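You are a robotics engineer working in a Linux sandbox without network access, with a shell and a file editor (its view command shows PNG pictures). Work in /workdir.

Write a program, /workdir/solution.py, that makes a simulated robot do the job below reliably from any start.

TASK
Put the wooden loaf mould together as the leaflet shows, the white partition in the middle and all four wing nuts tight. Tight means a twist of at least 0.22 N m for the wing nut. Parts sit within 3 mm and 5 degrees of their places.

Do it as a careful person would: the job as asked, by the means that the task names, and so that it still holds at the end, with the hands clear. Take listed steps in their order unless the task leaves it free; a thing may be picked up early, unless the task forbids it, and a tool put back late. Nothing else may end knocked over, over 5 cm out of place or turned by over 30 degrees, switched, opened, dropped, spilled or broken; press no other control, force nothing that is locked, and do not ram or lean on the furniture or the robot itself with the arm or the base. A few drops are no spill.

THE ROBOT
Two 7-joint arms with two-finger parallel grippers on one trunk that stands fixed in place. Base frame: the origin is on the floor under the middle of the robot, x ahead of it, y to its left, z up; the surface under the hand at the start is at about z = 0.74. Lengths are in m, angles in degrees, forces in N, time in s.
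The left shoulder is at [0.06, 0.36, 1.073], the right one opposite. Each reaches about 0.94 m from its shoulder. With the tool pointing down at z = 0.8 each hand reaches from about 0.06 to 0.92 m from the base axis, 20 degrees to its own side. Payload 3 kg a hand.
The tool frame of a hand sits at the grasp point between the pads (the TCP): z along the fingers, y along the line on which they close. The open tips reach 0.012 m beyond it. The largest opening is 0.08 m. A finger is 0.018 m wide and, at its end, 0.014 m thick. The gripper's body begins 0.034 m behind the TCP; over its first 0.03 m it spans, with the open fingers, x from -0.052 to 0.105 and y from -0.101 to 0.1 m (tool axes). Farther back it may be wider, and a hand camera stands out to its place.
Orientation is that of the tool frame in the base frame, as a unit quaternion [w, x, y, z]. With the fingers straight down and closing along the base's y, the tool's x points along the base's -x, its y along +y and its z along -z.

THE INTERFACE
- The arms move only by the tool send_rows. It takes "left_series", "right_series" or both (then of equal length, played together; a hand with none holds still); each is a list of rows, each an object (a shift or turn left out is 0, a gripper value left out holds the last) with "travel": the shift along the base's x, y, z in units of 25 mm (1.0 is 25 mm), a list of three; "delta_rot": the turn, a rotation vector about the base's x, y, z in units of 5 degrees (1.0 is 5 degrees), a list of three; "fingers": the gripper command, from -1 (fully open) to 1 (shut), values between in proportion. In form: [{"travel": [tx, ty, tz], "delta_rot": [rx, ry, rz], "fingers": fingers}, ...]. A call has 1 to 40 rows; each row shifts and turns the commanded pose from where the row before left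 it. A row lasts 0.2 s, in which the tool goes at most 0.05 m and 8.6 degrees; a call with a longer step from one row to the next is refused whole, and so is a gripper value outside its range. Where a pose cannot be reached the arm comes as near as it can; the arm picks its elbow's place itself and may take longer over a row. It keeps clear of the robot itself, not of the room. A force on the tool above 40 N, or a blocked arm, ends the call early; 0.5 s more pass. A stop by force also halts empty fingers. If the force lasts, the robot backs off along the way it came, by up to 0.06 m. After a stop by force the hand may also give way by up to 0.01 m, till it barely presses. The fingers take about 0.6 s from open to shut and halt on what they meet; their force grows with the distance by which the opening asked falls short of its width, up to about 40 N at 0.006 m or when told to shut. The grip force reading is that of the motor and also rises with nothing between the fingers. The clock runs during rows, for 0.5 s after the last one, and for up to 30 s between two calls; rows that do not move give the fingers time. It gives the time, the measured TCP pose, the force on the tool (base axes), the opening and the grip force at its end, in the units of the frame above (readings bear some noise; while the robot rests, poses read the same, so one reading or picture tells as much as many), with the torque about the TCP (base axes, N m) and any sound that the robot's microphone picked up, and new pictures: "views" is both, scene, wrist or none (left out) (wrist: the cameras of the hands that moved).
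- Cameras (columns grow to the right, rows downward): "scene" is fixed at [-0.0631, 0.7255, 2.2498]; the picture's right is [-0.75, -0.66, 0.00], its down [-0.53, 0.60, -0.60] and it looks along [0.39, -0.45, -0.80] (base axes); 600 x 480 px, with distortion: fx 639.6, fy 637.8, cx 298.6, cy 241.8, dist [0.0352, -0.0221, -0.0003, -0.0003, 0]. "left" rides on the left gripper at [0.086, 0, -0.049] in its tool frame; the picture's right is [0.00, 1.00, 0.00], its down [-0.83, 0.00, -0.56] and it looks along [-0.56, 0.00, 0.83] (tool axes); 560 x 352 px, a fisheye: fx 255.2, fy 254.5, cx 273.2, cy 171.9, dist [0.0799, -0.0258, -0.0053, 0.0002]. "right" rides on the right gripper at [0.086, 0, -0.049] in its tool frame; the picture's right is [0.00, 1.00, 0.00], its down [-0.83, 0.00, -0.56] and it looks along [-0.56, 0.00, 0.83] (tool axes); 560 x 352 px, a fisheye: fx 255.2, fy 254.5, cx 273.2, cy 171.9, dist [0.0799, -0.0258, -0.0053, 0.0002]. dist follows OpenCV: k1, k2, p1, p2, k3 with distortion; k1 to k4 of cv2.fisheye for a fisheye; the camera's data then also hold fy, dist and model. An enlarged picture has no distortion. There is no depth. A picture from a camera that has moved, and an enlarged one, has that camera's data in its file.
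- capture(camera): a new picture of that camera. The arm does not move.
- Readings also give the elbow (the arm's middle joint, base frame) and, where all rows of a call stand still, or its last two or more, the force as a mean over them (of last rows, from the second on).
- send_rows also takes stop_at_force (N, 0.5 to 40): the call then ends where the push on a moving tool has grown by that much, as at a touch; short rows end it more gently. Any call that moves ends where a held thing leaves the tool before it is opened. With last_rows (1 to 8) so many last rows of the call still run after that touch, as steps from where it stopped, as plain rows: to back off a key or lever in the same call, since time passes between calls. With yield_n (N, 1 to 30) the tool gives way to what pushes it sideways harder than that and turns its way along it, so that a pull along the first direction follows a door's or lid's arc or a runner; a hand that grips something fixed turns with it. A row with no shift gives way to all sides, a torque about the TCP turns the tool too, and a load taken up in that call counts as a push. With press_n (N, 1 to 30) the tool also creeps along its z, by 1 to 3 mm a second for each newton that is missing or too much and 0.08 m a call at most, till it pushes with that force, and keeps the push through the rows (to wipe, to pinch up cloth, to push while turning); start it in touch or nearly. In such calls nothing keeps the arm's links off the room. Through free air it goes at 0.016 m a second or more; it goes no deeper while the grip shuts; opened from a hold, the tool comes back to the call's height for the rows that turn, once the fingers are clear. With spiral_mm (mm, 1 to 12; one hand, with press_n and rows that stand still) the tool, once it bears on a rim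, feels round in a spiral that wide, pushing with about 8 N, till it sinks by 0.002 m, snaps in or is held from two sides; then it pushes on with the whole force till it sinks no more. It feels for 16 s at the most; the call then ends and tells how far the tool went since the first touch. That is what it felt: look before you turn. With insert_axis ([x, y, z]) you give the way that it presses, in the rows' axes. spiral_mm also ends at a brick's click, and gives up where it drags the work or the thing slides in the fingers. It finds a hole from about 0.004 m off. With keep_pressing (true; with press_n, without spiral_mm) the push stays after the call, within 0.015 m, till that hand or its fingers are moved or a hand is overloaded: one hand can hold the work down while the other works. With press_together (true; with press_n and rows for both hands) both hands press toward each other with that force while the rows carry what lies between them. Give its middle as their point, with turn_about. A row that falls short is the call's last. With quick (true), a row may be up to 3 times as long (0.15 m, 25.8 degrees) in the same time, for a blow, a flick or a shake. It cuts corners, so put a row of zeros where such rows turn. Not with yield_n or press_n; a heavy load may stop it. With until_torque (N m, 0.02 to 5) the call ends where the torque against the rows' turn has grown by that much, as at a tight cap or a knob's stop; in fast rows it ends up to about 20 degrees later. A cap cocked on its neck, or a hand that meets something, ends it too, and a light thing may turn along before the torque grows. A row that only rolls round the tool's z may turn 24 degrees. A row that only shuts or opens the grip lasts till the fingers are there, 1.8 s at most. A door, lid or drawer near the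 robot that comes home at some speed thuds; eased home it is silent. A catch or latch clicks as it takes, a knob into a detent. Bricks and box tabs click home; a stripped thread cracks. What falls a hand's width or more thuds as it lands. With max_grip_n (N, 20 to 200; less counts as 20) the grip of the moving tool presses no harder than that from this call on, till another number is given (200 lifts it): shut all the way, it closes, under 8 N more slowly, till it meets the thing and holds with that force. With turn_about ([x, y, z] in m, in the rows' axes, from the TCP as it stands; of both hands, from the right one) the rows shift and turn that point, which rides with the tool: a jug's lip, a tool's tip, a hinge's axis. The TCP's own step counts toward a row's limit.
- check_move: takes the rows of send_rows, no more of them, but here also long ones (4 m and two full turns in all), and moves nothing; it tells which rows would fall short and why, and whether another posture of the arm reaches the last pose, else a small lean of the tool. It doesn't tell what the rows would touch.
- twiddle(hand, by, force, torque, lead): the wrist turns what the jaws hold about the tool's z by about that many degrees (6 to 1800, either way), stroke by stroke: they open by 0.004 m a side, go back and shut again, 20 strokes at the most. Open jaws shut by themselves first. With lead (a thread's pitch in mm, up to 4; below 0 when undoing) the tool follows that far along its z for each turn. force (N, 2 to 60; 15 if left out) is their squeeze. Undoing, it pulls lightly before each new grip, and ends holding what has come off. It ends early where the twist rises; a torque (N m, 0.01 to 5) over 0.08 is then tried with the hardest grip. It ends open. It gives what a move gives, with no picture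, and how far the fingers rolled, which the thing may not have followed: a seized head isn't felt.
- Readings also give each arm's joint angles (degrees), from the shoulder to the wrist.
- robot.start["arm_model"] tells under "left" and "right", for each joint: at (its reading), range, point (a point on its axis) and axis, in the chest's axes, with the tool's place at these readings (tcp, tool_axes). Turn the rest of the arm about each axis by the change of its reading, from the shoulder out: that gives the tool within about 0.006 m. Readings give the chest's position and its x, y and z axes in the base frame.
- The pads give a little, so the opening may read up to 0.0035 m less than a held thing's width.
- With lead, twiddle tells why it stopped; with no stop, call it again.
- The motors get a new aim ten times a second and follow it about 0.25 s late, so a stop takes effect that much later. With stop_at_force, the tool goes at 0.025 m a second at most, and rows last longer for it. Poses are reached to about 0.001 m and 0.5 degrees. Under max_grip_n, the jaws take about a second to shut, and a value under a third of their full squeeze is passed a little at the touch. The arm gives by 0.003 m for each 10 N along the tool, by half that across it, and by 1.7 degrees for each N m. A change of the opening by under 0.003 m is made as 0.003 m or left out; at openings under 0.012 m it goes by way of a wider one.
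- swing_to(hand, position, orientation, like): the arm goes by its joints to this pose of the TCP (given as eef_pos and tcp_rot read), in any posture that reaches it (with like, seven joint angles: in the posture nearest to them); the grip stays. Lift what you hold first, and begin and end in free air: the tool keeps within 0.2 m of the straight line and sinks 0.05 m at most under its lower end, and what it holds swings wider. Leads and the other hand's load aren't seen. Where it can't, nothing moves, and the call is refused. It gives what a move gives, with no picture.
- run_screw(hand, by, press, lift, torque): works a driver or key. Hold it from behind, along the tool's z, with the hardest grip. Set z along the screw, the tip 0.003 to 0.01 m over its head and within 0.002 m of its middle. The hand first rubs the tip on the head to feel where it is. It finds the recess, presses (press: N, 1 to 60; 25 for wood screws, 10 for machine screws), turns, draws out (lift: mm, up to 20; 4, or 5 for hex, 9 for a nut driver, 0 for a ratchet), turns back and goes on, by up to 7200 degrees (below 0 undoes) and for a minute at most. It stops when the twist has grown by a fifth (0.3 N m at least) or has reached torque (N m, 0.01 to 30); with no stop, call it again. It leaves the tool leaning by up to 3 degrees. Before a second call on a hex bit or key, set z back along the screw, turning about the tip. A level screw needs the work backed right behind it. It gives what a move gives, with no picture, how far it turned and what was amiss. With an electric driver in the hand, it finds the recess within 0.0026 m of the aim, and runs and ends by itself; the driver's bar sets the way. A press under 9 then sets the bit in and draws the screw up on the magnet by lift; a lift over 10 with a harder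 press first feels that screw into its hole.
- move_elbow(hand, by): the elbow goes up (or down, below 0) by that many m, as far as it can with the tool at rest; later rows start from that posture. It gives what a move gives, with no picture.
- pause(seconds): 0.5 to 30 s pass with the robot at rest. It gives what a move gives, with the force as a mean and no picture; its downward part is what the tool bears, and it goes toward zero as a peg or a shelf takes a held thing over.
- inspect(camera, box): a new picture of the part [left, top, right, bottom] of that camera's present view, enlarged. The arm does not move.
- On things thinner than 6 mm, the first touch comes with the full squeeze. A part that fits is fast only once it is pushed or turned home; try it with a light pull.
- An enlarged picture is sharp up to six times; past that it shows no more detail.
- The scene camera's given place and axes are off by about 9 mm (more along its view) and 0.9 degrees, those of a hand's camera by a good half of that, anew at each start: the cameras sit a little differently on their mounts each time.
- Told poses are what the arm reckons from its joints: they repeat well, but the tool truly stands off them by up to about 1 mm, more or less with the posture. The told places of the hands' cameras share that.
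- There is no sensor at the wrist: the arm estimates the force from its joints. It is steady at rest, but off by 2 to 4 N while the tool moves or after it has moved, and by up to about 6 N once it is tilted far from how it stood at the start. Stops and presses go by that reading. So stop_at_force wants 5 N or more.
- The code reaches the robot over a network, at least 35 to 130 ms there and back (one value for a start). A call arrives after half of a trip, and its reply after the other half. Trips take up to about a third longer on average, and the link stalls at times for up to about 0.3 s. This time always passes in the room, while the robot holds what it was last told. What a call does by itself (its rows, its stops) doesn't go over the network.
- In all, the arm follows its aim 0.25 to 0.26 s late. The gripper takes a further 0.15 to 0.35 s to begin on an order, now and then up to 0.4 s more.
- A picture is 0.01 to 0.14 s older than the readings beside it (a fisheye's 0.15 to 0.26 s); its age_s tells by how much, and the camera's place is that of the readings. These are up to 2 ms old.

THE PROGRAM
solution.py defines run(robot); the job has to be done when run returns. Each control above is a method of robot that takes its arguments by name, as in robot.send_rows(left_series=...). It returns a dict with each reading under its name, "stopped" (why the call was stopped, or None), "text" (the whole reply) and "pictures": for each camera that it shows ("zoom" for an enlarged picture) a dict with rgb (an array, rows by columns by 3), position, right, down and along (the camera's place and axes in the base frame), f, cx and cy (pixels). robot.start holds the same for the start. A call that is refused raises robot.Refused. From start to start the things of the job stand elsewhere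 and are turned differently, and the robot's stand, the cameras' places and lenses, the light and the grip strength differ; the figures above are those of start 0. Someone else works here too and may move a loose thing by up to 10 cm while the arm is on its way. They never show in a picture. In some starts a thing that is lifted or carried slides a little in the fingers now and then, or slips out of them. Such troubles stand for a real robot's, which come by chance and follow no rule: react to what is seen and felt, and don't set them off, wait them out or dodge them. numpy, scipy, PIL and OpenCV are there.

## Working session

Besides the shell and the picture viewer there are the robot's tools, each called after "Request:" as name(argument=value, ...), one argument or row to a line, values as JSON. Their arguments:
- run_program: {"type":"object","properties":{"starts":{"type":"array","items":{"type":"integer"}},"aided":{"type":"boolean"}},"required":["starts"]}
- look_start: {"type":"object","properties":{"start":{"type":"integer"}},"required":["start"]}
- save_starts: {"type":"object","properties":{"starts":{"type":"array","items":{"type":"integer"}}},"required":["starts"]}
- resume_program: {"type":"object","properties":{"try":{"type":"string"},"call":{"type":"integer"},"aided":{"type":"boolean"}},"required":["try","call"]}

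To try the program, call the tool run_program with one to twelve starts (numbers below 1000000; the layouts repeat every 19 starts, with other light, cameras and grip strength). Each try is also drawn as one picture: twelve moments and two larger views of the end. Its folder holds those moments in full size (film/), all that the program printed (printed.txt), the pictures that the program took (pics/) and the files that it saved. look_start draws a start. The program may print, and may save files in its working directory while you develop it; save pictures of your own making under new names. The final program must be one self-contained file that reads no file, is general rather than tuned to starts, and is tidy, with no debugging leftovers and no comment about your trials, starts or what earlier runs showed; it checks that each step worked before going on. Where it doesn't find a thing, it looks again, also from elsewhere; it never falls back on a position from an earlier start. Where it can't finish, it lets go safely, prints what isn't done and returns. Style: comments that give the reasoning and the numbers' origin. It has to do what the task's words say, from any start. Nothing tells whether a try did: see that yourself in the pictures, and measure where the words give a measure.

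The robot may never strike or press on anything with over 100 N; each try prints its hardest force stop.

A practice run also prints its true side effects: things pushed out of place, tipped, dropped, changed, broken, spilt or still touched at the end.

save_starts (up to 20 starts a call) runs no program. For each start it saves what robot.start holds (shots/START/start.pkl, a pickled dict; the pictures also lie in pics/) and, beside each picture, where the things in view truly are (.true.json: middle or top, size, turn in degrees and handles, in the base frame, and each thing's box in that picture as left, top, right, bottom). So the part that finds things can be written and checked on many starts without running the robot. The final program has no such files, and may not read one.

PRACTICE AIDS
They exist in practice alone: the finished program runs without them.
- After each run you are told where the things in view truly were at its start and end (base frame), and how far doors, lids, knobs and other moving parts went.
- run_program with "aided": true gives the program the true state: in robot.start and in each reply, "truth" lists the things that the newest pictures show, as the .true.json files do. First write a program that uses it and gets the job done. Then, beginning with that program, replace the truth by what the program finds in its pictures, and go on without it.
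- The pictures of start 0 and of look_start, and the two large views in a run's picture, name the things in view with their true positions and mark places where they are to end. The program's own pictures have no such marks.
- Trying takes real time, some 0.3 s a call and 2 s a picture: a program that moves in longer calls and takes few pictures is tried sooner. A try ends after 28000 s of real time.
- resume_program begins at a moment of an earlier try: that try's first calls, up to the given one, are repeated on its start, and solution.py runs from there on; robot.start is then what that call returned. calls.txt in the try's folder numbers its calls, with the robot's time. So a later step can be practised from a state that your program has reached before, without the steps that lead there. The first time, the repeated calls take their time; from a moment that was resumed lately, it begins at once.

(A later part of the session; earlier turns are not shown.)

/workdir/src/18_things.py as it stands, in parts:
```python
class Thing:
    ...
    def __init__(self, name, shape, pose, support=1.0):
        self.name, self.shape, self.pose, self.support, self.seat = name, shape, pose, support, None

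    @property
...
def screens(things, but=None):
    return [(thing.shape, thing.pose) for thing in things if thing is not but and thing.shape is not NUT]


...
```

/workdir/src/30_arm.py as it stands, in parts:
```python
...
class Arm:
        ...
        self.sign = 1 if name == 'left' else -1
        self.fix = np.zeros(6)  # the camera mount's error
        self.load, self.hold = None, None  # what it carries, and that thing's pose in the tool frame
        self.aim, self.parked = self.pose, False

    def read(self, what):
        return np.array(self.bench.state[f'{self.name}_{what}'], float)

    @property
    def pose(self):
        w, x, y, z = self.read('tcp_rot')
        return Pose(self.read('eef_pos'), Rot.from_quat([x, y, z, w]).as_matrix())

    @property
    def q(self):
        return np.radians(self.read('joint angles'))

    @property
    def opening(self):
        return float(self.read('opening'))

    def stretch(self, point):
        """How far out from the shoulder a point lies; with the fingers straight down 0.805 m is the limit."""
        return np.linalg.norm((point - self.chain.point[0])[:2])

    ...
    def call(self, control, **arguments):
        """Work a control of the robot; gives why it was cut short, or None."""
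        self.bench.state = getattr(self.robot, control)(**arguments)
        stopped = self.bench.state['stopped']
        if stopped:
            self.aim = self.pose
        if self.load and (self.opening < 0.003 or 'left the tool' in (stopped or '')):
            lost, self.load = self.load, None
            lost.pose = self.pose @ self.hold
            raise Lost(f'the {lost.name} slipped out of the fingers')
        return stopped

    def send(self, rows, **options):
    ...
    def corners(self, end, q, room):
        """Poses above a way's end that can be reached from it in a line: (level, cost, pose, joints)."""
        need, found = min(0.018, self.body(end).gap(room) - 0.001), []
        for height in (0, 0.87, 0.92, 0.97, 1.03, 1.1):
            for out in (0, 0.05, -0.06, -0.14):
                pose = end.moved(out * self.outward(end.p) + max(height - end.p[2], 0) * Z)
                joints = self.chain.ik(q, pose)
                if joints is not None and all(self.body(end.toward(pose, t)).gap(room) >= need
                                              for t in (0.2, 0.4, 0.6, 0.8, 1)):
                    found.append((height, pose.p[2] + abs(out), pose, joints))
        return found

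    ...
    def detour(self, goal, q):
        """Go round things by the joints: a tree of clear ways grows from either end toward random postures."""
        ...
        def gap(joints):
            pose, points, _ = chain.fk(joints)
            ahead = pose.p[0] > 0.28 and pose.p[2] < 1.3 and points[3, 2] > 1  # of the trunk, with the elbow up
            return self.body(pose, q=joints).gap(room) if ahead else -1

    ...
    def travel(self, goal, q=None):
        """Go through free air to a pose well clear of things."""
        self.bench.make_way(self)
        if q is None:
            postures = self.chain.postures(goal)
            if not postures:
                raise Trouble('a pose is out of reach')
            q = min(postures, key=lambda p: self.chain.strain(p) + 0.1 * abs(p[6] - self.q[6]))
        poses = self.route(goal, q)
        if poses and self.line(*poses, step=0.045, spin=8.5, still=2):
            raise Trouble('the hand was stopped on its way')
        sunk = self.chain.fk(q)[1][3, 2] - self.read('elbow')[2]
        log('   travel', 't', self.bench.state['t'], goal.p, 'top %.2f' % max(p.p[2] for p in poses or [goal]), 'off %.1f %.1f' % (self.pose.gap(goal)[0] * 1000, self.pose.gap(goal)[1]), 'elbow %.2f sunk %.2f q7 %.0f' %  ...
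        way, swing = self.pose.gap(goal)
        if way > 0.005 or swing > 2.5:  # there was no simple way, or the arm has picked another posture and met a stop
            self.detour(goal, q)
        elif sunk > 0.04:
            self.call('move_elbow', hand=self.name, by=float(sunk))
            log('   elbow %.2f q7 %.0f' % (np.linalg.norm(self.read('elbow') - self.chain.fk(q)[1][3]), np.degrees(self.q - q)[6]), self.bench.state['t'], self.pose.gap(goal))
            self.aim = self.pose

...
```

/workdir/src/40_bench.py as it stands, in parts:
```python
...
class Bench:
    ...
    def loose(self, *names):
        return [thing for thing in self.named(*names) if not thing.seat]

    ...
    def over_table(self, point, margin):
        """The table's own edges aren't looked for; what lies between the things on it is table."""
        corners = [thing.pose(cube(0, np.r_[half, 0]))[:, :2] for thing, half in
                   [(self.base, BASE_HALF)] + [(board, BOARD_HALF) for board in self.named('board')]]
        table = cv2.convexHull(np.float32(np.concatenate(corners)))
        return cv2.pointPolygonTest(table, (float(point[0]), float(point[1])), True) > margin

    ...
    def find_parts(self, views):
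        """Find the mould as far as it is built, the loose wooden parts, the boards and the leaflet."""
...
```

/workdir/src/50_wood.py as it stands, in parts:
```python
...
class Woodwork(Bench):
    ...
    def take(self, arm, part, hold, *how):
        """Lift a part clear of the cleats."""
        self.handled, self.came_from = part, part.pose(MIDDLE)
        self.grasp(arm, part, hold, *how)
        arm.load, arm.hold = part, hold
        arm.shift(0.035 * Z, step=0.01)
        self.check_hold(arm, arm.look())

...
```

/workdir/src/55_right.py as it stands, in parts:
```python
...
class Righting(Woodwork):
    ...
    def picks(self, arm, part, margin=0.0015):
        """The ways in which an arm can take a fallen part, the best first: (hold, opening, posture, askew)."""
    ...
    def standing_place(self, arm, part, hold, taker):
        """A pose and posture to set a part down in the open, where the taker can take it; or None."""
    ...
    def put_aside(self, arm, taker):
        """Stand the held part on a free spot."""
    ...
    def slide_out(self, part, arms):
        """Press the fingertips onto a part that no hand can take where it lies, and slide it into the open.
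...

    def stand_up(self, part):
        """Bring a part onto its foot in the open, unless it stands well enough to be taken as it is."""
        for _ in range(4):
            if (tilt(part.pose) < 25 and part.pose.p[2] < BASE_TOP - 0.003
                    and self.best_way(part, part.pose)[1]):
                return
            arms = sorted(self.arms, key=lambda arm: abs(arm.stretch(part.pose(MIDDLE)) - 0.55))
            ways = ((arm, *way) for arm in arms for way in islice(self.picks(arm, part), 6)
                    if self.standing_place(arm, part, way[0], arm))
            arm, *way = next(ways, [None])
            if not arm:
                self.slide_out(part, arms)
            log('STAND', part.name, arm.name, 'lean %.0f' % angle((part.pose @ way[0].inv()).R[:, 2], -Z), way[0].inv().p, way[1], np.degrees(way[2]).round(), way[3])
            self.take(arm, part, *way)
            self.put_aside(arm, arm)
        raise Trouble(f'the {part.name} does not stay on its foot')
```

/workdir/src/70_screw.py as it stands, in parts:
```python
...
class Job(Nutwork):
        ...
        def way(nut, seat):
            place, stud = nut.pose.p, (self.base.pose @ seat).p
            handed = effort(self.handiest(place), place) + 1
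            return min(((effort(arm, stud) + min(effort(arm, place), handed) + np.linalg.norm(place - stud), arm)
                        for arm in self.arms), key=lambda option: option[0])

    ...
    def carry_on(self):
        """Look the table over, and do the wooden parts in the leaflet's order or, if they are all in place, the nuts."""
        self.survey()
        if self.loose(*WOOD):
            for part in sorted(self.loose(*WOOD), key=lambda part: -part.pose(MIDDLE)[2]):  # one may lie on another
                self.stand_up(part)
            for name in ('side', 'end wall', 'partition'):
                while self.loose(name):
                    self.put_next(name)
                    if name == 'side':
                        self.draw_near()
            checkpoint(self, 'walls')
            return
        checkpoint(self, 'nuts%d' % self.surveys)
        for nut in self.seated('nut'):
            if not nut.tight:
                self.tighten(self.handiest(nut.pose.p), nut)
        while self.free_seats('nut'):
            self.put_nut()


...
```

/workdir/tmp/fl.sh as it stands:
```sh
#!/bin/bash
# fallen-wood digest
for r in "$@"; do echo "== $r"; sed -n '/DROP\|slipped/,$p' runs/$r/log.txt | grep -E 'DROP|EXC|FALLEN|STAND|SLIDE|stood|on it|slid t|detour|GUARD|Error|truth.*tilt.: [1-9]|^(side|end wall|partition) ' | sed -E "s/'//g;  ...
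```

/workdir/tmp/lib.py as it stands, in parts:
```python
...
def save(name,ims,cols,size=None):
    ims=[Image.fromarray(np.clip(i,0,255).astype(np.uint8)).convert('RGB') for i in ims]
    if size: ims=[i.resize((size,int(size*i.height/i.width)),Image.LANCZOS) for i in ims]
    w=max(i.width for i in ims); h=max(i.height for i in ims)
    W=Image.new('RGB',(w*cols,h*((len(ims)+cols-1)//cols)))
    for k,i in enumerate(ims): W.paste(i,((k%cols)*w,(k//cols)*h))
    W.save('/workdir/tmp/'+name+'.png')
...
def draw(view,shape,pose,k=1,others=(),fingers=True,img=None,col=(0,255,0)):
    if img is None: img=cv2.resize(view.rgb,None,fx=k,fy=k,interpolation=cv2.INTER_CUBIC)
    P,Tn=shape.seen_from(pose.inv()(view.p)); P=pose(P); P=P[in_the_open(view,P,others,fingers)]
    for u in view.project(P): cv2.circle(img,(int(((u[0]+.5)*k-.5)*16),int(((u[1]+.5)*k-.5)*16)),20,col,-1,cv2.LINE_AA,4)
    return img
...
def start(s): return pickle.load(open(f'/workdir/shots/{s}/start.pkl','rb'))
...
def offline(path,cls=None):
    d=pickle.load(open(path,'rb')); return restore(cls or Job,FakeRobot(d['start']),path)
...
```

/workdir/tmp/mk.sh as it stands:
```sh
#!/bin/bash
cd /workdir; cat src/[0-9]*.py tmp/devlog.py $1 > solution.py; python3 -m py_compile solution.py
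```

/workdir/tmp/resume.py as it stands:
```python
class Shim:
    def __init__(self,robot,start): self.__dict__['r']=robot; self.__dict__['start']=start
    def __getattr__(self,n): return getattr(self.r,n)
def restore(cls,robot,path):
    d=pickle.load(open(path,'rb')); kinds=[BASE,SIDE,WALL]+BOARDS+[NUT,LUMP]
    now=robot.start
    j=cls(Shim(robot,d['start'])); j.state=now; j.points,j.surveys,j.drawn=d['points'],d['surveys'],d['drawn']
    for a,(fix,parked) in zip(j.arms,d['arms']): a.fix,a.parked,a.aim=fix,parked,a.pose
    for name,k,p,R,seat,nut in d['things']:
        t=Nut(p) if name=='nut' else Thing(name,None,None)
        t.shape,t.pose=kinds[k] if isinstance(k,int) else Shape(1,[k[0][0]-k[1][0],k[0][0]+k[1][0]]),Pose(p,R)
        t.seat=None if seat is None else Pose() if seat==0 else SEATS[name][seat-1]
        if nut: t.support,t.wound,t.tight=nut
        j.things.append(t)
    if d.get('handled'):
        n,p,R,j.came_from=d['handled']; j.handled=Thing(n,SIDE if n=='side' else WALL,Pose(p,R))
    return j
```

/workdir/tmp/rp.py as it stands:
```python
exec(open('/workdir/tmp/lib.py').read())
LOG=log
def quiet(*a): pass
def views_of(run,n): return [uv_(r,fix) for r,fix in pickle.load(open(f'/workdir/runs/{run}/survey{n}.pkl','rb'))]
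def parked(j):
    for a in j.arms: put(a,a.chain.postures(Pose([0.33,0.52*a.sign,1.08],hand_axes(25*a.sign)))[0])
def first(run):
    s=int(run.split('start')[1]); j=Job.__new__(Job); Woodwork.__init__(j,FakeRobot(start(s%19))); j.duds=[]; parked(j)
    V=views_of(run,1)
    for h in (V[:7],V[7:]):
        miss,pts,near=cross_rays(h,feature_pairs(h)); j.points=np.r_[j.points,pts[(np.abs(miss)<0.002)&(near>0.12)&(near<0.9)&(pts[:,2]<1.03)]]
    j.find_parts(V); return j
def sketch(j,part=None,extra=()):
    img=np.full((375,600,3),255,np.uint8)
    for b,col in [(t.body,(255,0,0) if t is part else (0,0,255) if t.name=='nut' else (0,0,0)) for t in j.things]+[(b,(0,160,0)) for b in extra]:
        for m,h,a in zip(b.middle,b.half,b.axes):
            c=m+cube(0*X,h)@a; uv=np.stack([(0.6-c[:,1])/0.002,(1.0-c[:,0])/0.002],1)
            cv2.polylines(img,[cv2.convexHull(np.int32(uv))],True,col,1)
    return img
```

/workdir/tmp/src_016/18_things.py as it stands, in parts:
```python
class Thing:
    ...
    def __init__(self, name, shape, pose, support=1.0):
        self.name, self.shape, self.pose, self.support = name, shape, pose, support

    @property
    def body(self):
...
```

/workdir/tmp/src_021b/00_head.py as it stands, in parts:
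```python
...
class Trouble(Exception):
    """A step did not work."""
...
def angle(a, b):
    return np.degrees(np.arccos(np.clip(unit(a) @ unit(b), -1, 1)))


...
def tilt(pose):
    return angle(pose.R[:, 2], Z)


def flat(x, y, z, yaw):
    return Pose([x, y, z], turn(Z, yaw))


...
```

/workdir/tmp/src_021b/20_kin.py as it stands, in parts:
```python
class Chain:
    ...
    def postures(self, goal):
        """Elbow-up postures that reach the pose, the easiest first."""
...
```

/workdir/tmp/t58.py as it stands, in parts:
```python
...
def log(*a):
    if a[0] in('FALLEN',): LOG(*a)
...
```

```bash
cd /workdir; python3 - <<'EOF'
exec(open('/workdir/tmp/lib.py').read())
s=start(0); print(s['arm_model']['left']['range'], s['arm_model']['right']['range'])
EOF
grep -h 'travel t' runs/02[0-5]*/log.txt | awk '{for(i=1;i<=NF;i++) if($i=="elbow"){e=$(i+1)}; printf "%.2f\n", e}' | sort -n | uniq -c | tr '\n' ';'; echo; grep -h -A3 'travel t.*elbow 0.[1-9]' runs/02[0-5]*/log.txt | grep -E 'travel t.*elbow 0.[1-9]|shut|   elbow' | cut -c1-150 | grep -v '0.33,.*0.52' | head -70
```

```text
[[-164.0, 164.0], [-99.0, 99.0], [-164.0, 164.0], [6.0, 174.0], [-164.0, 164.0], [-33.0, 179.0], [-209.0, 119.0]] [[-164.0, 164.0], [-99.0, 99.0], [-164.0, 164.0], [6.0, 174.0], [-164.0, 164.0], [-33.0, 179.0], [-209.0, 119.0]]
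    127 0.00;    489 0.01;    309 0.02;    136 0.03;     68 0.04;     17 0.05;     19 0.06;     10 0.07;      7 0.08;     10 0.09;      9 0.10;      8 0.11;     11 0.12;      5 0.13;      7 0.14;      2 0.15;      3 0.16;      8 0.17;      1 0.18;      2 0.19;      3 0.21;      2 0.22;      7 0.23;      2 0.24;      1 0.25;      1 0.26;      1 0.27;      1 0.28;      2 0.29;      1 0.30;      1 0.37;
   travel t 200.8 [ 0.7024,-0.3742, 0.8882] off 0.6 0.2 elbow 0.17 sunk 0.06 q7 29 
   elbow 0.05 q7 10 202.4 (np.float64(0.0008151204837166347), np.float64(0.1333409018697801))
   travel t 221.2 [ 0.5792,-0.1046, 0.8995] off 0.5 0.3 elbow 0.10 sunk 0.01 q7 -20 
   travel t 289.3 [ 0.7039,-0.4447, 0.8884] off 0.6 0.2 elbow 0.10 sunk 0.02 q7 -19 
   shut t=297.8 [ 0.7036,-0.4442, 0.7985] F [ 0.8,-0.3, 0.2] T [-0.1 , 0.06, 0.12] op 0.0097 q7 -30 
   elbow 0.02 q7 2 331.9 (np.float64(0.0007681145747868774), np.float64(0.2656773272922871))
   elbow 0.03 q7 4 150.9 (np.float64(0.0007141428428544395), np.float64(0.44991143915085785))
   travel t 761.1 [ 0.5348,-0.3799, 0.8328] off 0.5 0.3 elbow 0.10 sunk 0.02 q7 16 
   elbow 0.16 q7 -23 155.7 (np.float64(0.0004898979485566043), np.float64(0.13432109172501758))
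   travel t 210.7 [0.5586,0.4446,0.8869] off 1.2 0.3 elbow 0.17 sunk 0.04 q7 32 
   elbow 0.06 q7 13 212.2 (np.float64(0.0009979712146588864), np.float64(0.2712914311888216))
   travel t 231.9 [0.5965,0.1607,0.899 ] off 0.5 0.2 elbow 0.13 sunk 0.03 q7 23 
   elbow 0.02 q7 2 256.5 (np.float64(0.0011445523142259403), np.float64(0.1784505625378565))
   travel t 280.8 [0.457 ,0.1271,0.898 ] off 0.6 0.4 elbow 0.14 sunk 0.02 q7 -26 
   elbow 0.04 q7 5 347.5 (np.float64(0.0005830951894845895), np.float64(0.16743523381088884))
   elbow 0.03 q7 4 910.5 (np.float64(0.0005744562646538363), np.float64(0.36913670399316617))
   elbow 0.02 q7 3 204.7 (np.float64(0.0006403124237434484), np.float64(0.12203797145278707))
   travel t 209.8 [ 0.5104,-0.3485, 0.8873] off 0.5 0.2 elbow 0.29 sunk 0.13 q7 45 
   elbow 0.05 q7 13 211.7 (np.float64(0.00030890017683144497), np.float64(0.3395078426238171))
   travel t 230.3 [ 0.5507,-0.0812, 0.8969] off 0.8 0.2 elbow 0.13 sunk 0.04 q7 23 
   elbow 0.03 q7 4 255.4 (np.float64(0.001187434208703848), np.float64(0.6524344185144005))
   travel t 304.4 [ 0.5039,-0.4186, 0.8872] off 0.7 0.2 elbow 0.21 sunk 0.07 q7 38 
   elbow 0.06 q7 14 306 (np.float64(0.00031704444303013704), np.float64(0.21794875987137655))
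   travel t 325.3 [ 0.5033,-0.082 , 0.8981] off 0.6 0.3 elbow 0.11 sunk 0.02 q7 20 
   elbow 0.04 q7 6 351.5 (np.float64(0.0007280109889281851), np.float64(0.2330602647512236))
   travel t 190.3 [0.5962,0.0715,0.9037] off 0.3 0.2 elbow 0.11 sunk 0.01 q7 -21 
   travel t 199.8 [0.5951,0.0679,0.9044] off 0.6 0.2 elbow 0.11 sunk 0.01 q7 -20 
   elbow 0.13 q7 -19 220.5 (np.float64(0.0011000000000000708), np.float64(0.2396849951045769))
   travel t 226.4 [ 0.7016,-0.3757, 0.8885] off 1.0 0.4 elbow 0.17 sunk 0.06 q7 29 
   elbow 0.04 q7 9 228.1 (np.float64(0.0006780459183295854), np.float64(0.4125588848877015))
   travel t 251.1 [ 0.5778,-0.1041, 0.8992] off 0.7 0.4 elbow 0.10 sunk 0.01 q7 -19 
   travel t 340 [ 0.6503,-0.0465, 0.8994] off 0.7 0.4 elbow 0.11 sunk 0.02 q7 -20 
   travel t 369.7 [0.6149,0.2888,0.8878] off 0.6 0.2 elbow 0.30 sunk 0.16 q7 42 
   elbow 0.05 q7 10 371.9 (np.float64(0.0002973530723968107), np.float64(0.16763744796120597))
   travel t 390.6 [0.6243,0.0188,0.8999] off 1.1 0.3 elbow 0.11 sunk 0.02 q7 -21 
   elbow 0.15 q7 -22 414.1 (np.float64(0.0006164414002968298), np.float64(0.31422498927507525))
   elbow 0.13 q7 -19 443.2 (np.float64(0.0005830951894844943), np.float64(0.07004670044742473))
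   travel t 160.6 [0.6108,0.283 ,0.889 ] off 0.7 0.2 elbow 0.11 sunk 0.02 q7 -22 
   shut t=168.9 [0.6113,0.2828,0.7993] F [ 1.1,-1.2, 0. ] T [-0.15,-0.02, 0.09] op 0.0238 q7 -188 
   travel t 178.3 [0.7678,0.1614,0.9049] off 0.6 0.5 elbow 0.13 sunk 0.04 q7 -23 
   elbow 0.05 q7 -9 179.9 (np.float64(0.0009741857318792431), np.float64(0.16960827403581494))
   elbow 0.02 q7 3 205.7 (np.float64(0.000866025403784465), np.float64(0.3269280280959315))
   elbow 0.02 q7 2 251 (np.float64(0.0013601470508736477), np.float64(0.46429444658878954))
   travel t 298.4 [ 0.5038,-0.4187, 0.8882] off 0.5 0.1 elbow 0.18 sunk 0.05 q7 35 
   elbow 0.05 q7 12 299.9 (np.float64(0.0004211811475821768), np.float64(0.23653298073118964))
   travel t 318.3 [ 0.5035,-0.0822, 0.8991] off 0.5 0.1 elbow 0.10 sunk 0.02 q7 20 
   elbow 0.03 q7 4 344.1 (np.float64(0.0007141428428543152), np.float64(0.24101288539022048))
   elbow 0.02 q7 3 144.3 (np.float64(0.0004999999999999894), np.float64(0.16743523381088884))
   travel t 298.9 [ 0.6673,-0.2939, 0.9313] off 0.3 0.1 elbow 0.12 sunk 0.06 q7 19 
   elbow 0.02 q7 3 300.5 (np.float64(0.0002550174016051811), np.float64(0.34268891189183687))
   elbow 0.12 q7 -17 345.7 (np.float64(0.0003741657386773826), np.float64(0.389723397431644))
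   travel t 153.1 [0.6111,0.2827,0.8886] off 1.3 0.5 elbow 0.12 sunk 0.03 q7 25 
   shut t=161.1 [0.6109,0.2818,0.7993] F [-1.6, 1.6, 6.5] T [-0.12, 0.26, 0.13] op 0.0240 q7 -129 
   travel t 135.9 [0.4928,0.0196,0.9076] off 0.6 0.4 elbow 0.12 sunk 0.02 q7 -23 
   elbow 0.13 q7 -19 155.2 (np.float64(0.00041231056256176105), np.float64(0.514368348424464))
   travel t 111.6 [0.494 ,0.3199,0.8892] off 1.1 0.1 elbow 0.10 sunk 0.02 q7 23 
   shut t=119.6 [0.4939,0.3201,0.7994] F [-0.9, 0. , 2.4] T [ 0.15,-0.13,-0.02] op 0.0240 q7 -138 
   elbow 0.03 q7 3 132.3 (np.float64(0.0005385164807133911), np.float64(0.5392224816601746))
   elbow 0.02 q7 4 150.2 (np.float64(0.0009219544457293016), np.float64(0.13432109172501758))
   travel t 395.6 [ 0.6089,-0.4376, 0.8882] top 1.08 off 1.0 0.3 elbow 0.15 sunk 0.04 q7 29
   shut t=404.4 [ 0.6082,-0.4385, 0.7985] F [0.3,0.6,0.9] T [-0.31,-0.03,-0.2 ] op 0.0096 q7 -140 
   travel t 154.5 [0.6112,0.2826,0.889 ] top 1.08 off 0.6 0.4 elbow 0.13 sunk 0.03 q7 25
   shut t=162.5 [0.6119,0.2821,0.7996] F [0.2,2.1,3.6] T [-0.24, 0.04, 0.01] op 0.0240 q7 -128 
   travel t 239.7 [0.669 ,0.2704,0.8976] top 1.09 off 0.5 0.1 elbow 0.16 sunk 0.06 q7 26
   elbow 0.07 q7 12 241.1 (np.float64(0.000980433624330567), np.float64(0.13567613106812967))
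   elbow 0.16 q7 -23 275.8 (np.float64(0.0005196152422706593), np.float64(0.40546383523549))
   travel t 316.7 [0.6697,0.2315,0.8887] top 1.08 off 0.4 0.1 elbow 0.12 sunk 0.02 q7 -23
   shut t=325.4 [0.6692,0.2316,0.799 ] F [-1.2, 0.3, 1.1] T [ 0.05,-0.17, 0.02] op 0.0242 q7 -10 
   elbow 0.04 q7 5 374.4 (np.float64(0.0005916079783099434), np.float64(0.04185639611973532))
   travel t 123.3 [0.623 ,0.1984,0.8899] top 1.08 off 0.7 0.2 elbow 0.10 sunk 0.01 q7 -19
```

```bash
cd /workdir; python3 - <<'EOF'
import re
p='src/30_arm.py'; s=open(p).read()
s=s.replace("""        if way > 0.005 or swing > 2.5:  # there was no simple way, or the arm has picked another posture and met a stop
            self.detour(goal, q)""","""        # There may have been no simple way, or the arm has picked its way into a stop, or turned its shoulder right round.
        if way > 0.005 or swing > 2.5 or abs(self.q[0] - q[0]) > np.radians(100):
            self.detour(goal, q)""")
open(p,'w').write(s)
EOF
cat > tmp/e61.py <<'EOF'
exec(open('/workdir/tmp/resume.py').read()) if False else None
EOF
cat tmp/resume.py > tmp/e61.py; cat >> tmp/e61.py <<'EOF'

def run(robot):
    j=restore(Job,robot,'/workdir/runs/025_start12/pre2.pkl')
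    part=j.loose('side')[0]; part.pose=flat(0.592,0.279,0.746,11)
    arm=j.arms[0]; arm.parked=False; goal=arm.pose
    q=min(arm.chain.postures(goal), key=lambda p: abs(p[6]-arm.q[6]))
    print(np.degrees(arm.q).round(),np.degrees(q).round())
    print([arm.chain.fk(x)[0].p.round(3).tolist() for x in np.linspace(arm.q,q,12)])
    arm.detour(goal,q)
    print(np.degrees(arm.q).round(),arm.pose.gap(goal))
    print(open('log.txt').read())
EOF
tmp/mk.sh tmp/e61.py
```

```text
(no output)
```

Request:
resume_program(
  try="025_start12",
  call=87,
)

```text
start 12: the program ran to its end; ended at 163 s after 4 calls; force stops 0; side effects: none; picture: runs/027_start12/film.png
truly, at the start (base frame, m): studded base board middle [0.654, 0.07, 0.786], turned -80.0 degrees; grooved side middle [0.592, 0.279, 0.779], turned 11.0 degrees; end wall middle [0.661, 0.421, 0.779], turned -82.0 degrees; grooved side middle [0.486, -0.301, 0.779], turned -89.0 degrees; end wall middle [0.647, -0.241, 0.779], turned -80.0 degrees; loaf partition middle [0.66, -0.31, 0.779], turned -80.0 degrees; wing nut middle [0.731, 0.37, 0.752], turned 48.0 degrees; wing nut middle [0.469, 0.403, 0.751], turned -161.0 degrees; wing nut middle [0.564, -0.134, 0.749], turned -155.0 degrees; wing nut middle [0.566, -0.291, 0.752], turned 108.0 degrees; right mould parts board middle [0.607, -0.243, 0.749], turned -80.0 degrees; left mould parts board middle [0.626, 0.386, 0.749], turned -82.0 degrees
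truly, at the end (base frame, m): studded base board middle [0.654, 0.07, 0.786], turned -80.0 degrees; grooved side middle [0.592, 0.279, 0.779], turned 11.0 degrees; end wall middle [0.661, 0.421, 0.779], turned -82.0 degrees; grooved side middle [0.601, 0.061, 0.79], turned -80.0 degrees; end wall middle [0.647, -0.241, 0.779], turned -80.0 degrees; loaf partition middle [0.66, -0.31, 0.779], turned -80.0 degrees; wing nut middle [0.731, 0.37, 0.752], turned 48.0 degrees; wing nut middle [0.469, 0.403, 0.751], turned -161.0 degrees; wing nut middle [0.564, -0.134, 0.749], turned -155.0 degrees; wing nut middle [0.566, -0.291, 0.752], turned 108.0 degrees; left mould parts board middle [0.626, 0.386, 0.749], turned -82.0 degrees; loaf mould leaflet middle [0.946, 0.075, 0.873], turned -99.0 degrees
[ 132.  -31. -123.  124.  -38.   45. -135.] [   5.   17.    3.  126.   -2.   37. -159.]
[[0.61, 0.283, 0.888], [0.629, 0.292, 0.956], [0.638, 0.3, 1.015], [0.64, 0.305, 1.059], [0.64, 0.304, 1.087], [0.639, 0.301, 1.096], [0.639, 0.296, 1.087], [0.639, 0.293, 1.062], [0.637, 0.291, 1.025], [0.632, 0.29, 0.98], [0.623, 0.288, 0.933], [0.61, 0.283, 0.889]]
[   3.   17.    5.  126.   -3.   37. -159.] (np.float64(0.0006403124237432403), np.float64(0.1981703808886624))
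   detour 2 3
      leg [0.6397,0.3044,1.0491] [ 0.,-1., 0.,-0.,-2., 1., 1.] 157.7
      leg [0.6389,0.2981,1.0939] [-1., 0., 2., 0., 0.,-0.,-0.] 159.5
      leg [0.6362,0.2907,1.0143] [-1.,-0., 1., 0.,-0.,-0.,-0.] 161.2
      leg [0.6109,0.2825,0.8882] [-1., 0., 1.,-0.,-1.,-0., 1.] 162.8
```

```bash
cd /workdir; python3 - <<'EOF'
def sub(p,a,b):
    s=open(p).read(); assert s.count(a)==1,(p,a,s.count(a)); open(p,'w').write(s.replace(a,b))
sub('src/30_arm.py',"""            lost.pose = self.pose @ self.hold
""","""            lost.pose = self.pose @ self.hold
            if not lost.seat:
                self.bench.things.remove(lost)
""")
sub('src/18_things.py',"""        self.name, self.shape, self.pose, self.support, self.seat = name, shape, pose, support, None
""","""        self.name, self.shape, self.pose, self.support = name, shape, pose, support
        self.seat, self.lifts = None, 0
""")
sub('src/18_things.py',"""    @property
    def outline(self):""","""    @property
    def fallen(self):
        \"\"\"Whether a side or wall does anything but stand on the table or a board, or lean in its cleats.\"\"\"
        return tilt(self.pose) > 25 or self.pose.p[2] > BASE_TOP - 0.003

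    @property
    def outline(self):""")
sub('src/50_wood.py',"""        if not arm:
            raise Trouble(f'no hand can take the {name}')
        self.take(arm, part, hold, opening)
""","""        if not arm:
            return self.stand_up(part)
        self.take(arm, part, hold, opening)
""")
sub('src/50_wood.py',"""        self.handled, self.came_from = part, part.pose(MIDDLE)
""","""        part.lifts += 1
        if part.lifts > 5:  # standing it up takes two, handing it over one more
            raise Trouble(f'the {part.name} gets no nearer to its place')
        self.handled, self.came_from = part, part.pose(MIDDLE)
""")
s=open('src/55_right.py').read()
i=s.index('    def stand_up(self, part):')
s=s[:i]+'''    def stand_up(self, part):
        """Take a part in whatever way it can be taken, and stand it in the open: on its foot, or first on its end."""
        arms = sorted(self.arms, key=lambda arm: abs(arm.stretch(part.pose(MIDDLE)) - 0.55))
        ways = ((arm, *way) for arm in arms for way in islice(self.picks(arm, part), 6)
                if self.standing_place(arm, part, way[0], arm))
        arm, *way = next(ways, [None])
        if not arm:
            self.slide_out(part, arms)
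        log('STAND', part.name, arm.name, 'lean %.0f' % angle((part.pose @ way[0].inv()).R[:, 2], -Z), way[0].inv().p, way[1], np.degrees(way[2]).round(), way[3])
        self.take(arm, part, *way)
        self.put_aside(arm, arm)
'''
open('src/55_right.py','w').write(s)
sub('src/70_screw.py',"""                self.stand_up(part)
""","""                while part.fallen:
                    self.stand_up(part)
""")
EOF
cat tmp/t58.py; tmp/fl.sh 025_start2 025_start12 025_start8 025_start14
```

```text
exec(open('/workdir/tmp/rp.py').read())
def log(*a):
    if a[0] in('FALLEN',): LOG(*a)
def plan(j,part):
    arms = sorted(j.arms, key=lambda arm: abs(arm.stretch(part.pose(MIDDLE)) - 0.55)); msg=''
    for k in range(3):
        t0=time.time()
        if k and tilt(part.pose)<25: break
        r=next(((arm,way,f) for arm in arms for way in islice(j.picks(arm,part),6) for f in [j.standing_place(arm,part,way[0],arm)] if f),None)
        if not r:
            msg+=' | NONE picks %s'%[len(list(islice(j.picks(a,part),3))) for a in arms]
            f=next(((arm,sh,f) for arm in arms for sh in islice(j.slides(arm,part),8) for f in [j.press_on(arm,part,sh)] if f),None)
            return msg+(' SLIDE %s %s n%d lean %.0f'%(f[0].name,f[1][-1].round(2),len(f[1]),angle(f[2][0].R[:,2],-Z)) if f else ' NO SLIDE')+' %.0fs'%(time.time()-t0)
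        arm,(hold,op,q,ask),(place,q2)=r
        ln=lambda p:angle((p@hold.inv()).R[:,2],-Z)*np.sign((p@hold.inv()).R[2,0])
        msg+=' | %s lean %.0f->%.0f ask %d at %s str %.1f %.1f d %.2f %.0fs'%(arm.name[0],ln(part.pose),ln(place),ask,(hold.inv().p*1000).round(),arm.chain.strain(q),arm.chain.strain(q2),np.linalg.norm((place(MIDDLE)-part.pose(MIDDLE))[:2]),time.time()-t0)
        part.pose=place
    return msg
if __name__=='__main__':
  for run,n,seated in [('022_start0',3,1),('022_start2',2,1),('022_start5',2,1),('022_start10',2,1)][int(sys.argv[1])::2]:
    j=first(run); sides=j.named('side'); LOG(run)
    if seated: sides[0].seat=min(SEATS['side'],key=lambda s:(j.base.pose@s).p[0]); j.place_mould(j.base.pose)
    j.handled=sides[1]; j.came_from=sides[1].pose.p; t0=time.time()
    try: j.find_parts(views_of(run,n))
    except Lost as e: LOG(e); continue
    LOG('%.0fs'%(time.time()-t0))
    for part in j.loose(*WOOD):
        if tilt(part.pose)>15 or part.name=='side': LOG(part.name,plan(j,part))
== 025_start2
put_next > put_side > travel > line > send > send > call: the side slipped out of the fingers
   truth {grooved side, [0.632, 0.203, 0.822], yaw: -92.0, tilt: 25, 
   truth {end wall, [0.608, 0.307, 0.779], yaw: -90.0, tilt: 9, 
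survey > survey > find_parts > find_parts: not all the wooden parts were found
GUARD dev guard
== 025_start12
DROP side [0.7468,0.1834,1.1586]
put_next > put_side > travel > line > send: harness drop
   detour 262 10
   truth {grooved side, [0.795, 0.18, 0.762], yaw: 29.0, tilt: 91, 
survey > survey > find_parts > find_parts: not all the wooden parts were found
GUARD dev guard
== 025_start8
DROP side [0.5266,0.323 ,0.9489]
put_next > put_side > travel > line > send: harness drop
FALLEN side [0.504 ,0.3252,0.8124] [0.3 ,0.13,0.95] 0.7374
FALLEN end wall [0.6037,0.3122,0.7407] [0.01,1.  ,0.04] 0.5027
   truth {grooved side, [0.504, 0.325, 0.812], yaw: 62.0, tilt: 19, 
   truth {end wall, [0.538, 0.425, 0.779], yaw: -92.0, tilt: 10, 
STAND side right lean 9 [-0.   , 0.   , 0.055] 0.038 [47.,59.,13.,52.,-3.,67.,-9.] 0
   stood -0.1 t=267.0 [ 0.6138,-0.3361, 0.8007] F [-0.8,-1. ,-1.9] T [ 0.17,-0.21, 0.11] op 0.0240 q7 -20 
stand_up > slide_out: no hand can take the partition
   truth {end wall, [0.538, 0.425, 0.779], yaw: -92.0, tilt: 9, 
side right [0.   ,0.   ,0.053] 0.04 1.442
side right [0.   ,0.   ,0.053] 0.04 1.831
end wall left [0.   ,0.   ,0.053] 0.026 0.6225
end wall right [0.   ,0.   ,0.053] 0.026 0.9541
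partition right [0.   ,0.   ,0.053] 0.026 1.515
DROP partition [ 0.5298,-0.3176, 0.9204]
put_next > put_wall > travel > line > send: harness drop
partition right [0.   ,0.   ,0.053] 0.026 1.514
GUARD wood done
== 025_start14
DROP end wall [0.6373,0.3201,0.8594]
stand_up > put_aside > travel > line > send: harness drop
STAND end wall left lean 12 [ 0.03 ,-0.   , 0.064] 0.017 [   4.,  30.,   4., 102.,   1.,  61.,-170.] 0
   stood 0.0 t=262.9 [0.4829,0.2679,0.8092] F [ 0.1,-0.8, 2.5] T [-0.08,-0.15, 0.01] op 0.0094 q7 -194 
side right [0.   ,0.   ,0.053] 0.04 0.8037
side left [0.   ,0.   ,0.053] 0.04 1.324
end wall left [0.   ,0.   ,0.053] 0.026 1.028
DROP end wall [0.3936,0.2818,0.8702]
put_next > put_wall > travel > line > send: harness drop
survey > survey > find_parts > find_parts: not all the wooden parts were found
   truth {end wall, [0.479, 0.317, 0.005], yaw: 81.0, tilt: 90, 
GUARD dev guard
```

```bash
cd /workdir; python3 - <<'EOF'
def sub(p,a,b):
    s=open(p).read(); assert s.count(a)==1,(p,a,s.count(a)); open(p,'w').write(s.replace(a,b))
sub('src/30_arm.py',"""                    found.append((height, pose.p[2] + abs(out), pose, joints))""",
"""                    astray = bool(self.load) and not self.bench.over_table(pose.p, 0.02)  # nothing is to fall to the floor
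                    found.append((height, pose.p[2] + abs(out) * (1 + 5 * astray), pose, joints))""")
EOF
cat > tmp/t61.py <<'EOF'
exec(open('/workdir/tmp/rp.py').read())
run,n=sys.argv[1],int(sys.argv[2])
j=offline(f'/workdir/runs/{run}/pre{n}.pkl'); parked(j); V=views_of(run,n)
def log(*a):
    if a[0] in('FALLEN','found','mould'): LOG(*a)
    if a[0].strip()=='fallen': F.append(a)
F=[]
t0=time.time()
try: j.find_parts(V)
except Lost as e: LOG(e)
LOG('%.0fs'%(time.time()-t0))
for a in sorted(F,key=lambda a:-a[3])[:6]: LOG(*a)
ims=[]
for v in V:
    img=None
    for t in j.things:
        if t.name in WOOD: img=draw(v,t.outline if t.name!='base' else t.shape,t.pose,others=screens(j.things,t),img=img)
    ims.append(img)
k=int(sys.argv[3]) if len(sys.argv)>3 else 0
save('f_'+run,[ims[k+i] for i in (0,1,2,3,4,5)],3)
EOF
python3 tmp/t61.py 025_start2 2 > tmp/o1.txt 2>&1 & python3 tmp/t61.py 025_start12 3 > tmp/o2.txt 2>&1; wait; cut -c1-150 tmp/o1.txt tmp/o2.txt
```

```text
mould [ 0.6195,-0.0303, 0.7403] 0.5955
found base [ 0.6195,-0.0303, 0.7403] 90.08 1
found leaflet [ 0.8536,-0.0867, 0.8368] -83.04 1
found side [ 0.7389,-0.2519, 0.7459] 83.22 0.752
found end wall [ 0.6337,-0.3993, 0.7454] 175.2 0.695
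found end wall [ 0.6399,-0.3299, 0.7455] 175 0.6688
found board [ 0.6005,-0.3206, 0.74  ] -4.878 0.7089
found board [0.5679,0.2721,0.74  ] 0.06057 0.5476
not all the wooden parts were found
105s
      fallen [ 0.6325,-0.3944, 0.7843] [0.04,0.02,1.  ] 0.4614 688
      fallen [ 0.718 ,-0.3221, 0.7796] [ 0.03,-0.16, 0.99] 0.4389 625
      fallen [ 0.7338,-0.2044, 0.7852] [ 0.  ,-0.05, 1.  ] 0.412 925
      fallen [ 0.7288,-0.194 , 0.7947] [0.03,0.16,0.99] 0.3909 831
      fallen [ 0.7253,-0.2041, 0.7924] [0.02,0.04,1.  ] 0.3897 1003
      fallen [ 0.7252,-0.2038, 0.7915] [0.  ,0.02,1.  ] 0.3863 1006
mould [0.6529,0.0704,0.7397] 0.5699
found base [0.6529,0.0704,0.7397] 99.88 1
found side [0.6016,0.0615,0.7563] -80.12 1
found leaflet [0.8992,0.0557,0.839 ] -98.85 1
found end wall [ 0.6458,-0.2419, 0.7448] 10.49 0.6627
found end wall [ 0.659 ,-0.3101, 0.7455] 10.45 0.6511
found end wall [0.6603,0.4209,0.7456] 8.966 0.6198
found board [0.6258,0.3858,0.74  ] 8.107 0.7267
found board [ 0.6061,-0.2435, 0.74  ] 10.44 0.7126
not all the wooden parts were found
97s
      fallen [ 0.345 ,-0.0386, 0.7467] [-0.01,-0.86, 0.51] 0.4062 1196
      fallen [ 0.348 ,-0.0482, 0.7559] [-0.  ,-1.  , 0.09] 0.3865 1785
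      fallen [ 0.3481,-0.0788, 0.7563] [-0.01,-1.  , 0.08] 0.3786 1834
      fallen [ 0.348 ,-0.0293, 0.7553] [-0.  ,-1.  , 0.09] 0.3585 1612
      fallen [ 0.347 ,-0.0651, 0.7505] [-0.06,-0.86, 0.51] 0.3456 1243
      fallen [ 0.3465,-0.0954, 0.7518] [-0.01,-0.97, 0.23] 0.3379 1557
```

View /workdir/tmp/f_025_start2.png

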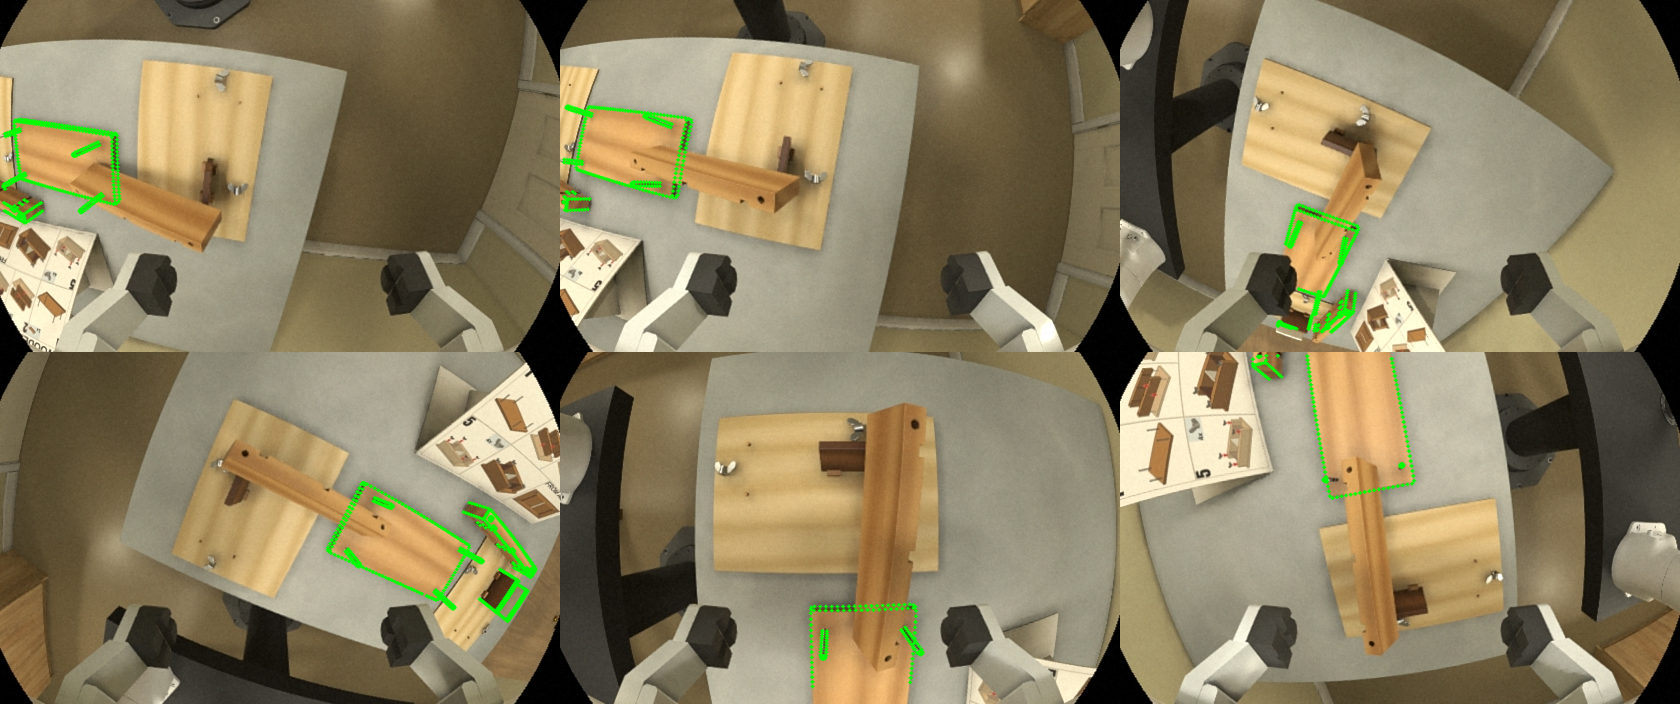

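View /workdir/tmp/f_025_start12.png

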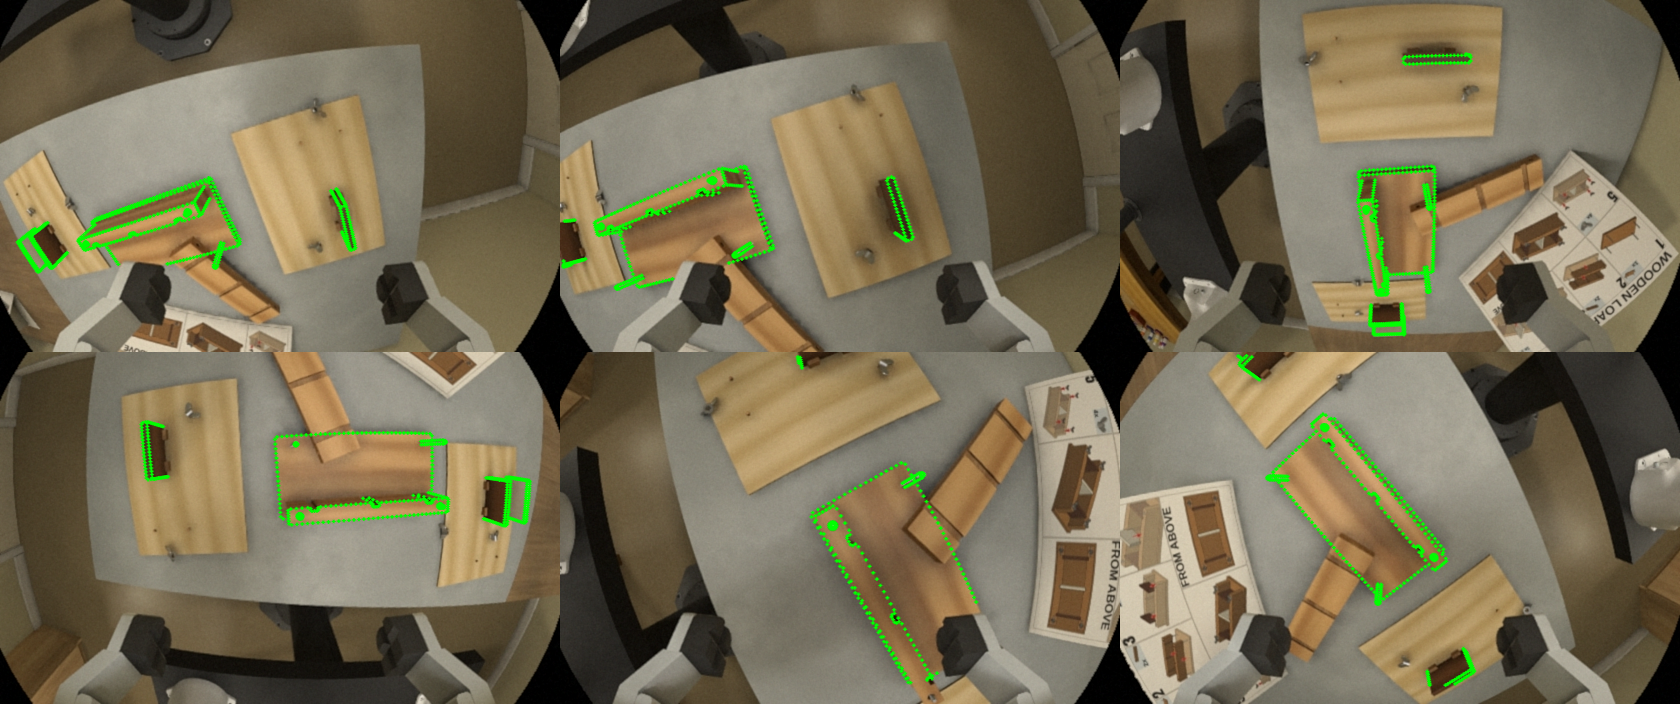

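```bash
cd /workdir; for r in runs/02[0-5]*; do n=$(ls $r/survey*.pkl 2>/dev/null | wc -l); p=$(ls $r/pre*.pkl 2>/dev/null | wc -l); d=$(grep -cE 'DROP|(side|wall|partition) slipped' $r/log.txt); echo -n "$(basename $r) s$n p$p d$d; "; done; echo; for r in 022_start0 022_start2 022_start5 022_start8 022_start10 022_start12 023_start12 023_start8 024_start18 024_start8 025_start10; do echo == $r;  grep -E 'DROP|slipped out|^mould|truth.*tilt.: [1-9]' runs/$r/log.txt | grep -v PRINT | sed -E "s/'//g; s/name: //; s/centre: //; s/foot_top_z.*//; s/EXC.*: the//; s/^mould.*/S/" | cut -c1-110 | uniq | head -8 | tr '\n' '|'; echo; done
```

```text
020_start25 s14 p0 d0; 020_start29 s14 p0 d0; 020_start34 s14 p0 d0; 020_start4 s2 p0 d0; 021_start44 s4 p0 d0; 021_start48 s3 p0 d2; 021_start50 s3 p0 d1; 021_start61 s2 p0 d0; 022_start0 s4 p0 d5; 022_start10 s8 p0 d1; 022_start12 s8 p0 d1; 022_start2 s8 p0 d1; 022_start5 s8 p0 d1; 022_start8 s4 p0 d1; 023_start12 s1 p0 d0; 023_start8 s1 p0 d0; 024_start18 s1 p0 d0; 024_start8 s1 p0 d0; 025_start10 s2 p6 d2; 025_start12 s7 p6 d1; 025_start14 s7 p6 d2; 025_start2 s7 p6 d2; 025_start5 s7 p6 d0; 025_start8 s4 p3 d2; 
== 022_start0
S| side slipped out of the fingers|S|DROP side [0.7272,0.0211,0.9071]|S|   truth {grooved side, [0.745, 0.021, 0.763], yaw: -115.0, tilt: 91, | side slipped out of the fingers|S|
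== 022_start2
S|DROP side [ 0.7449,-0.0797, 0.9049]|S|
== 022_start5
S|DROP side [0.6793,0.167 ,0.9197]|S|   truth {grooved side, [0.685, 0.262, 0.827], yaw: 126.0, tilt: 22, |   truth {end wall, [0.7, 0.391, 0.779], yaw: -93.0, tilt: 9, |S|   truth {grooved side, [0.685, 0.262, 0.827], yaw: 126.0, tilt: 22, |   truth {end wall, [0.7, 0.391, 0.779], yaw: -93.0, tilt: 9, |
== 022_start8
S|DROP side [0.4942,0.3198,0.9206]|S|   truth {grooved side, [0.506, 0.295, 0.761], yaw: 45.0, tilt: 96, |   truth {end wall, [0.537, 0.425, 0.779], yaw: -92.0, tilt: 9, |S|   truth {grooved side, [0.493, 0.312, 0.881], yaw: -79.0, tilt: 90, |   truth {end wall, [0.537, 0.425, 0.779], yaw: -92.0, tilt: 9, |
== 022_start10
S|DROP side [ 0.6939,-0.1978, 0.9269]|S|   truth {grooved side, [0.721, -0.237, 0.757], yaw: 71.0, tilt: 90, |   truth {end wall, [0.623, -0.4, 0.763], yaw: -142.0, tilt: 90, |   truth {loaf partition, [0.608, -0.443, 0.779], yaw: -103.0, tilt: 9, |S|   truth {grooved side, [0.666, -0.292, 0.881], yaw: -109.0, tilt: 90, |
== 022_start12
S|DROP side [0.7205,0.2307,1.2463]|S|   truth {grooved side, [0.766, 0.305, 0.758], yaw: 21.0, tilt: 90, |S|   truth {grooved side, [0.606, 0.301, 0.881], yaw: 55.0, tilt: 90, |S|   truth {grooved side, [0.606, 0.301, 0.881], yaw: 55.0, tilt: 90, |
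== 023_start12
S|
== 023_start8
S|
== 024_start18
S|
== 024_start8
S|
== 025_start10
S|DROP side [ 0.7381,-0.1256, 0.9231]|S|   truth {grooved side, [0.722, -0.157, 0.776], yaw: 85.0, tilt: 1, |DROP partition [ 0.6825,-0.366 , 1.1621]|   truth {loaf partition, [0.989, -0.537, 0.745], yaw: 102.0, tilt: 90, |
```

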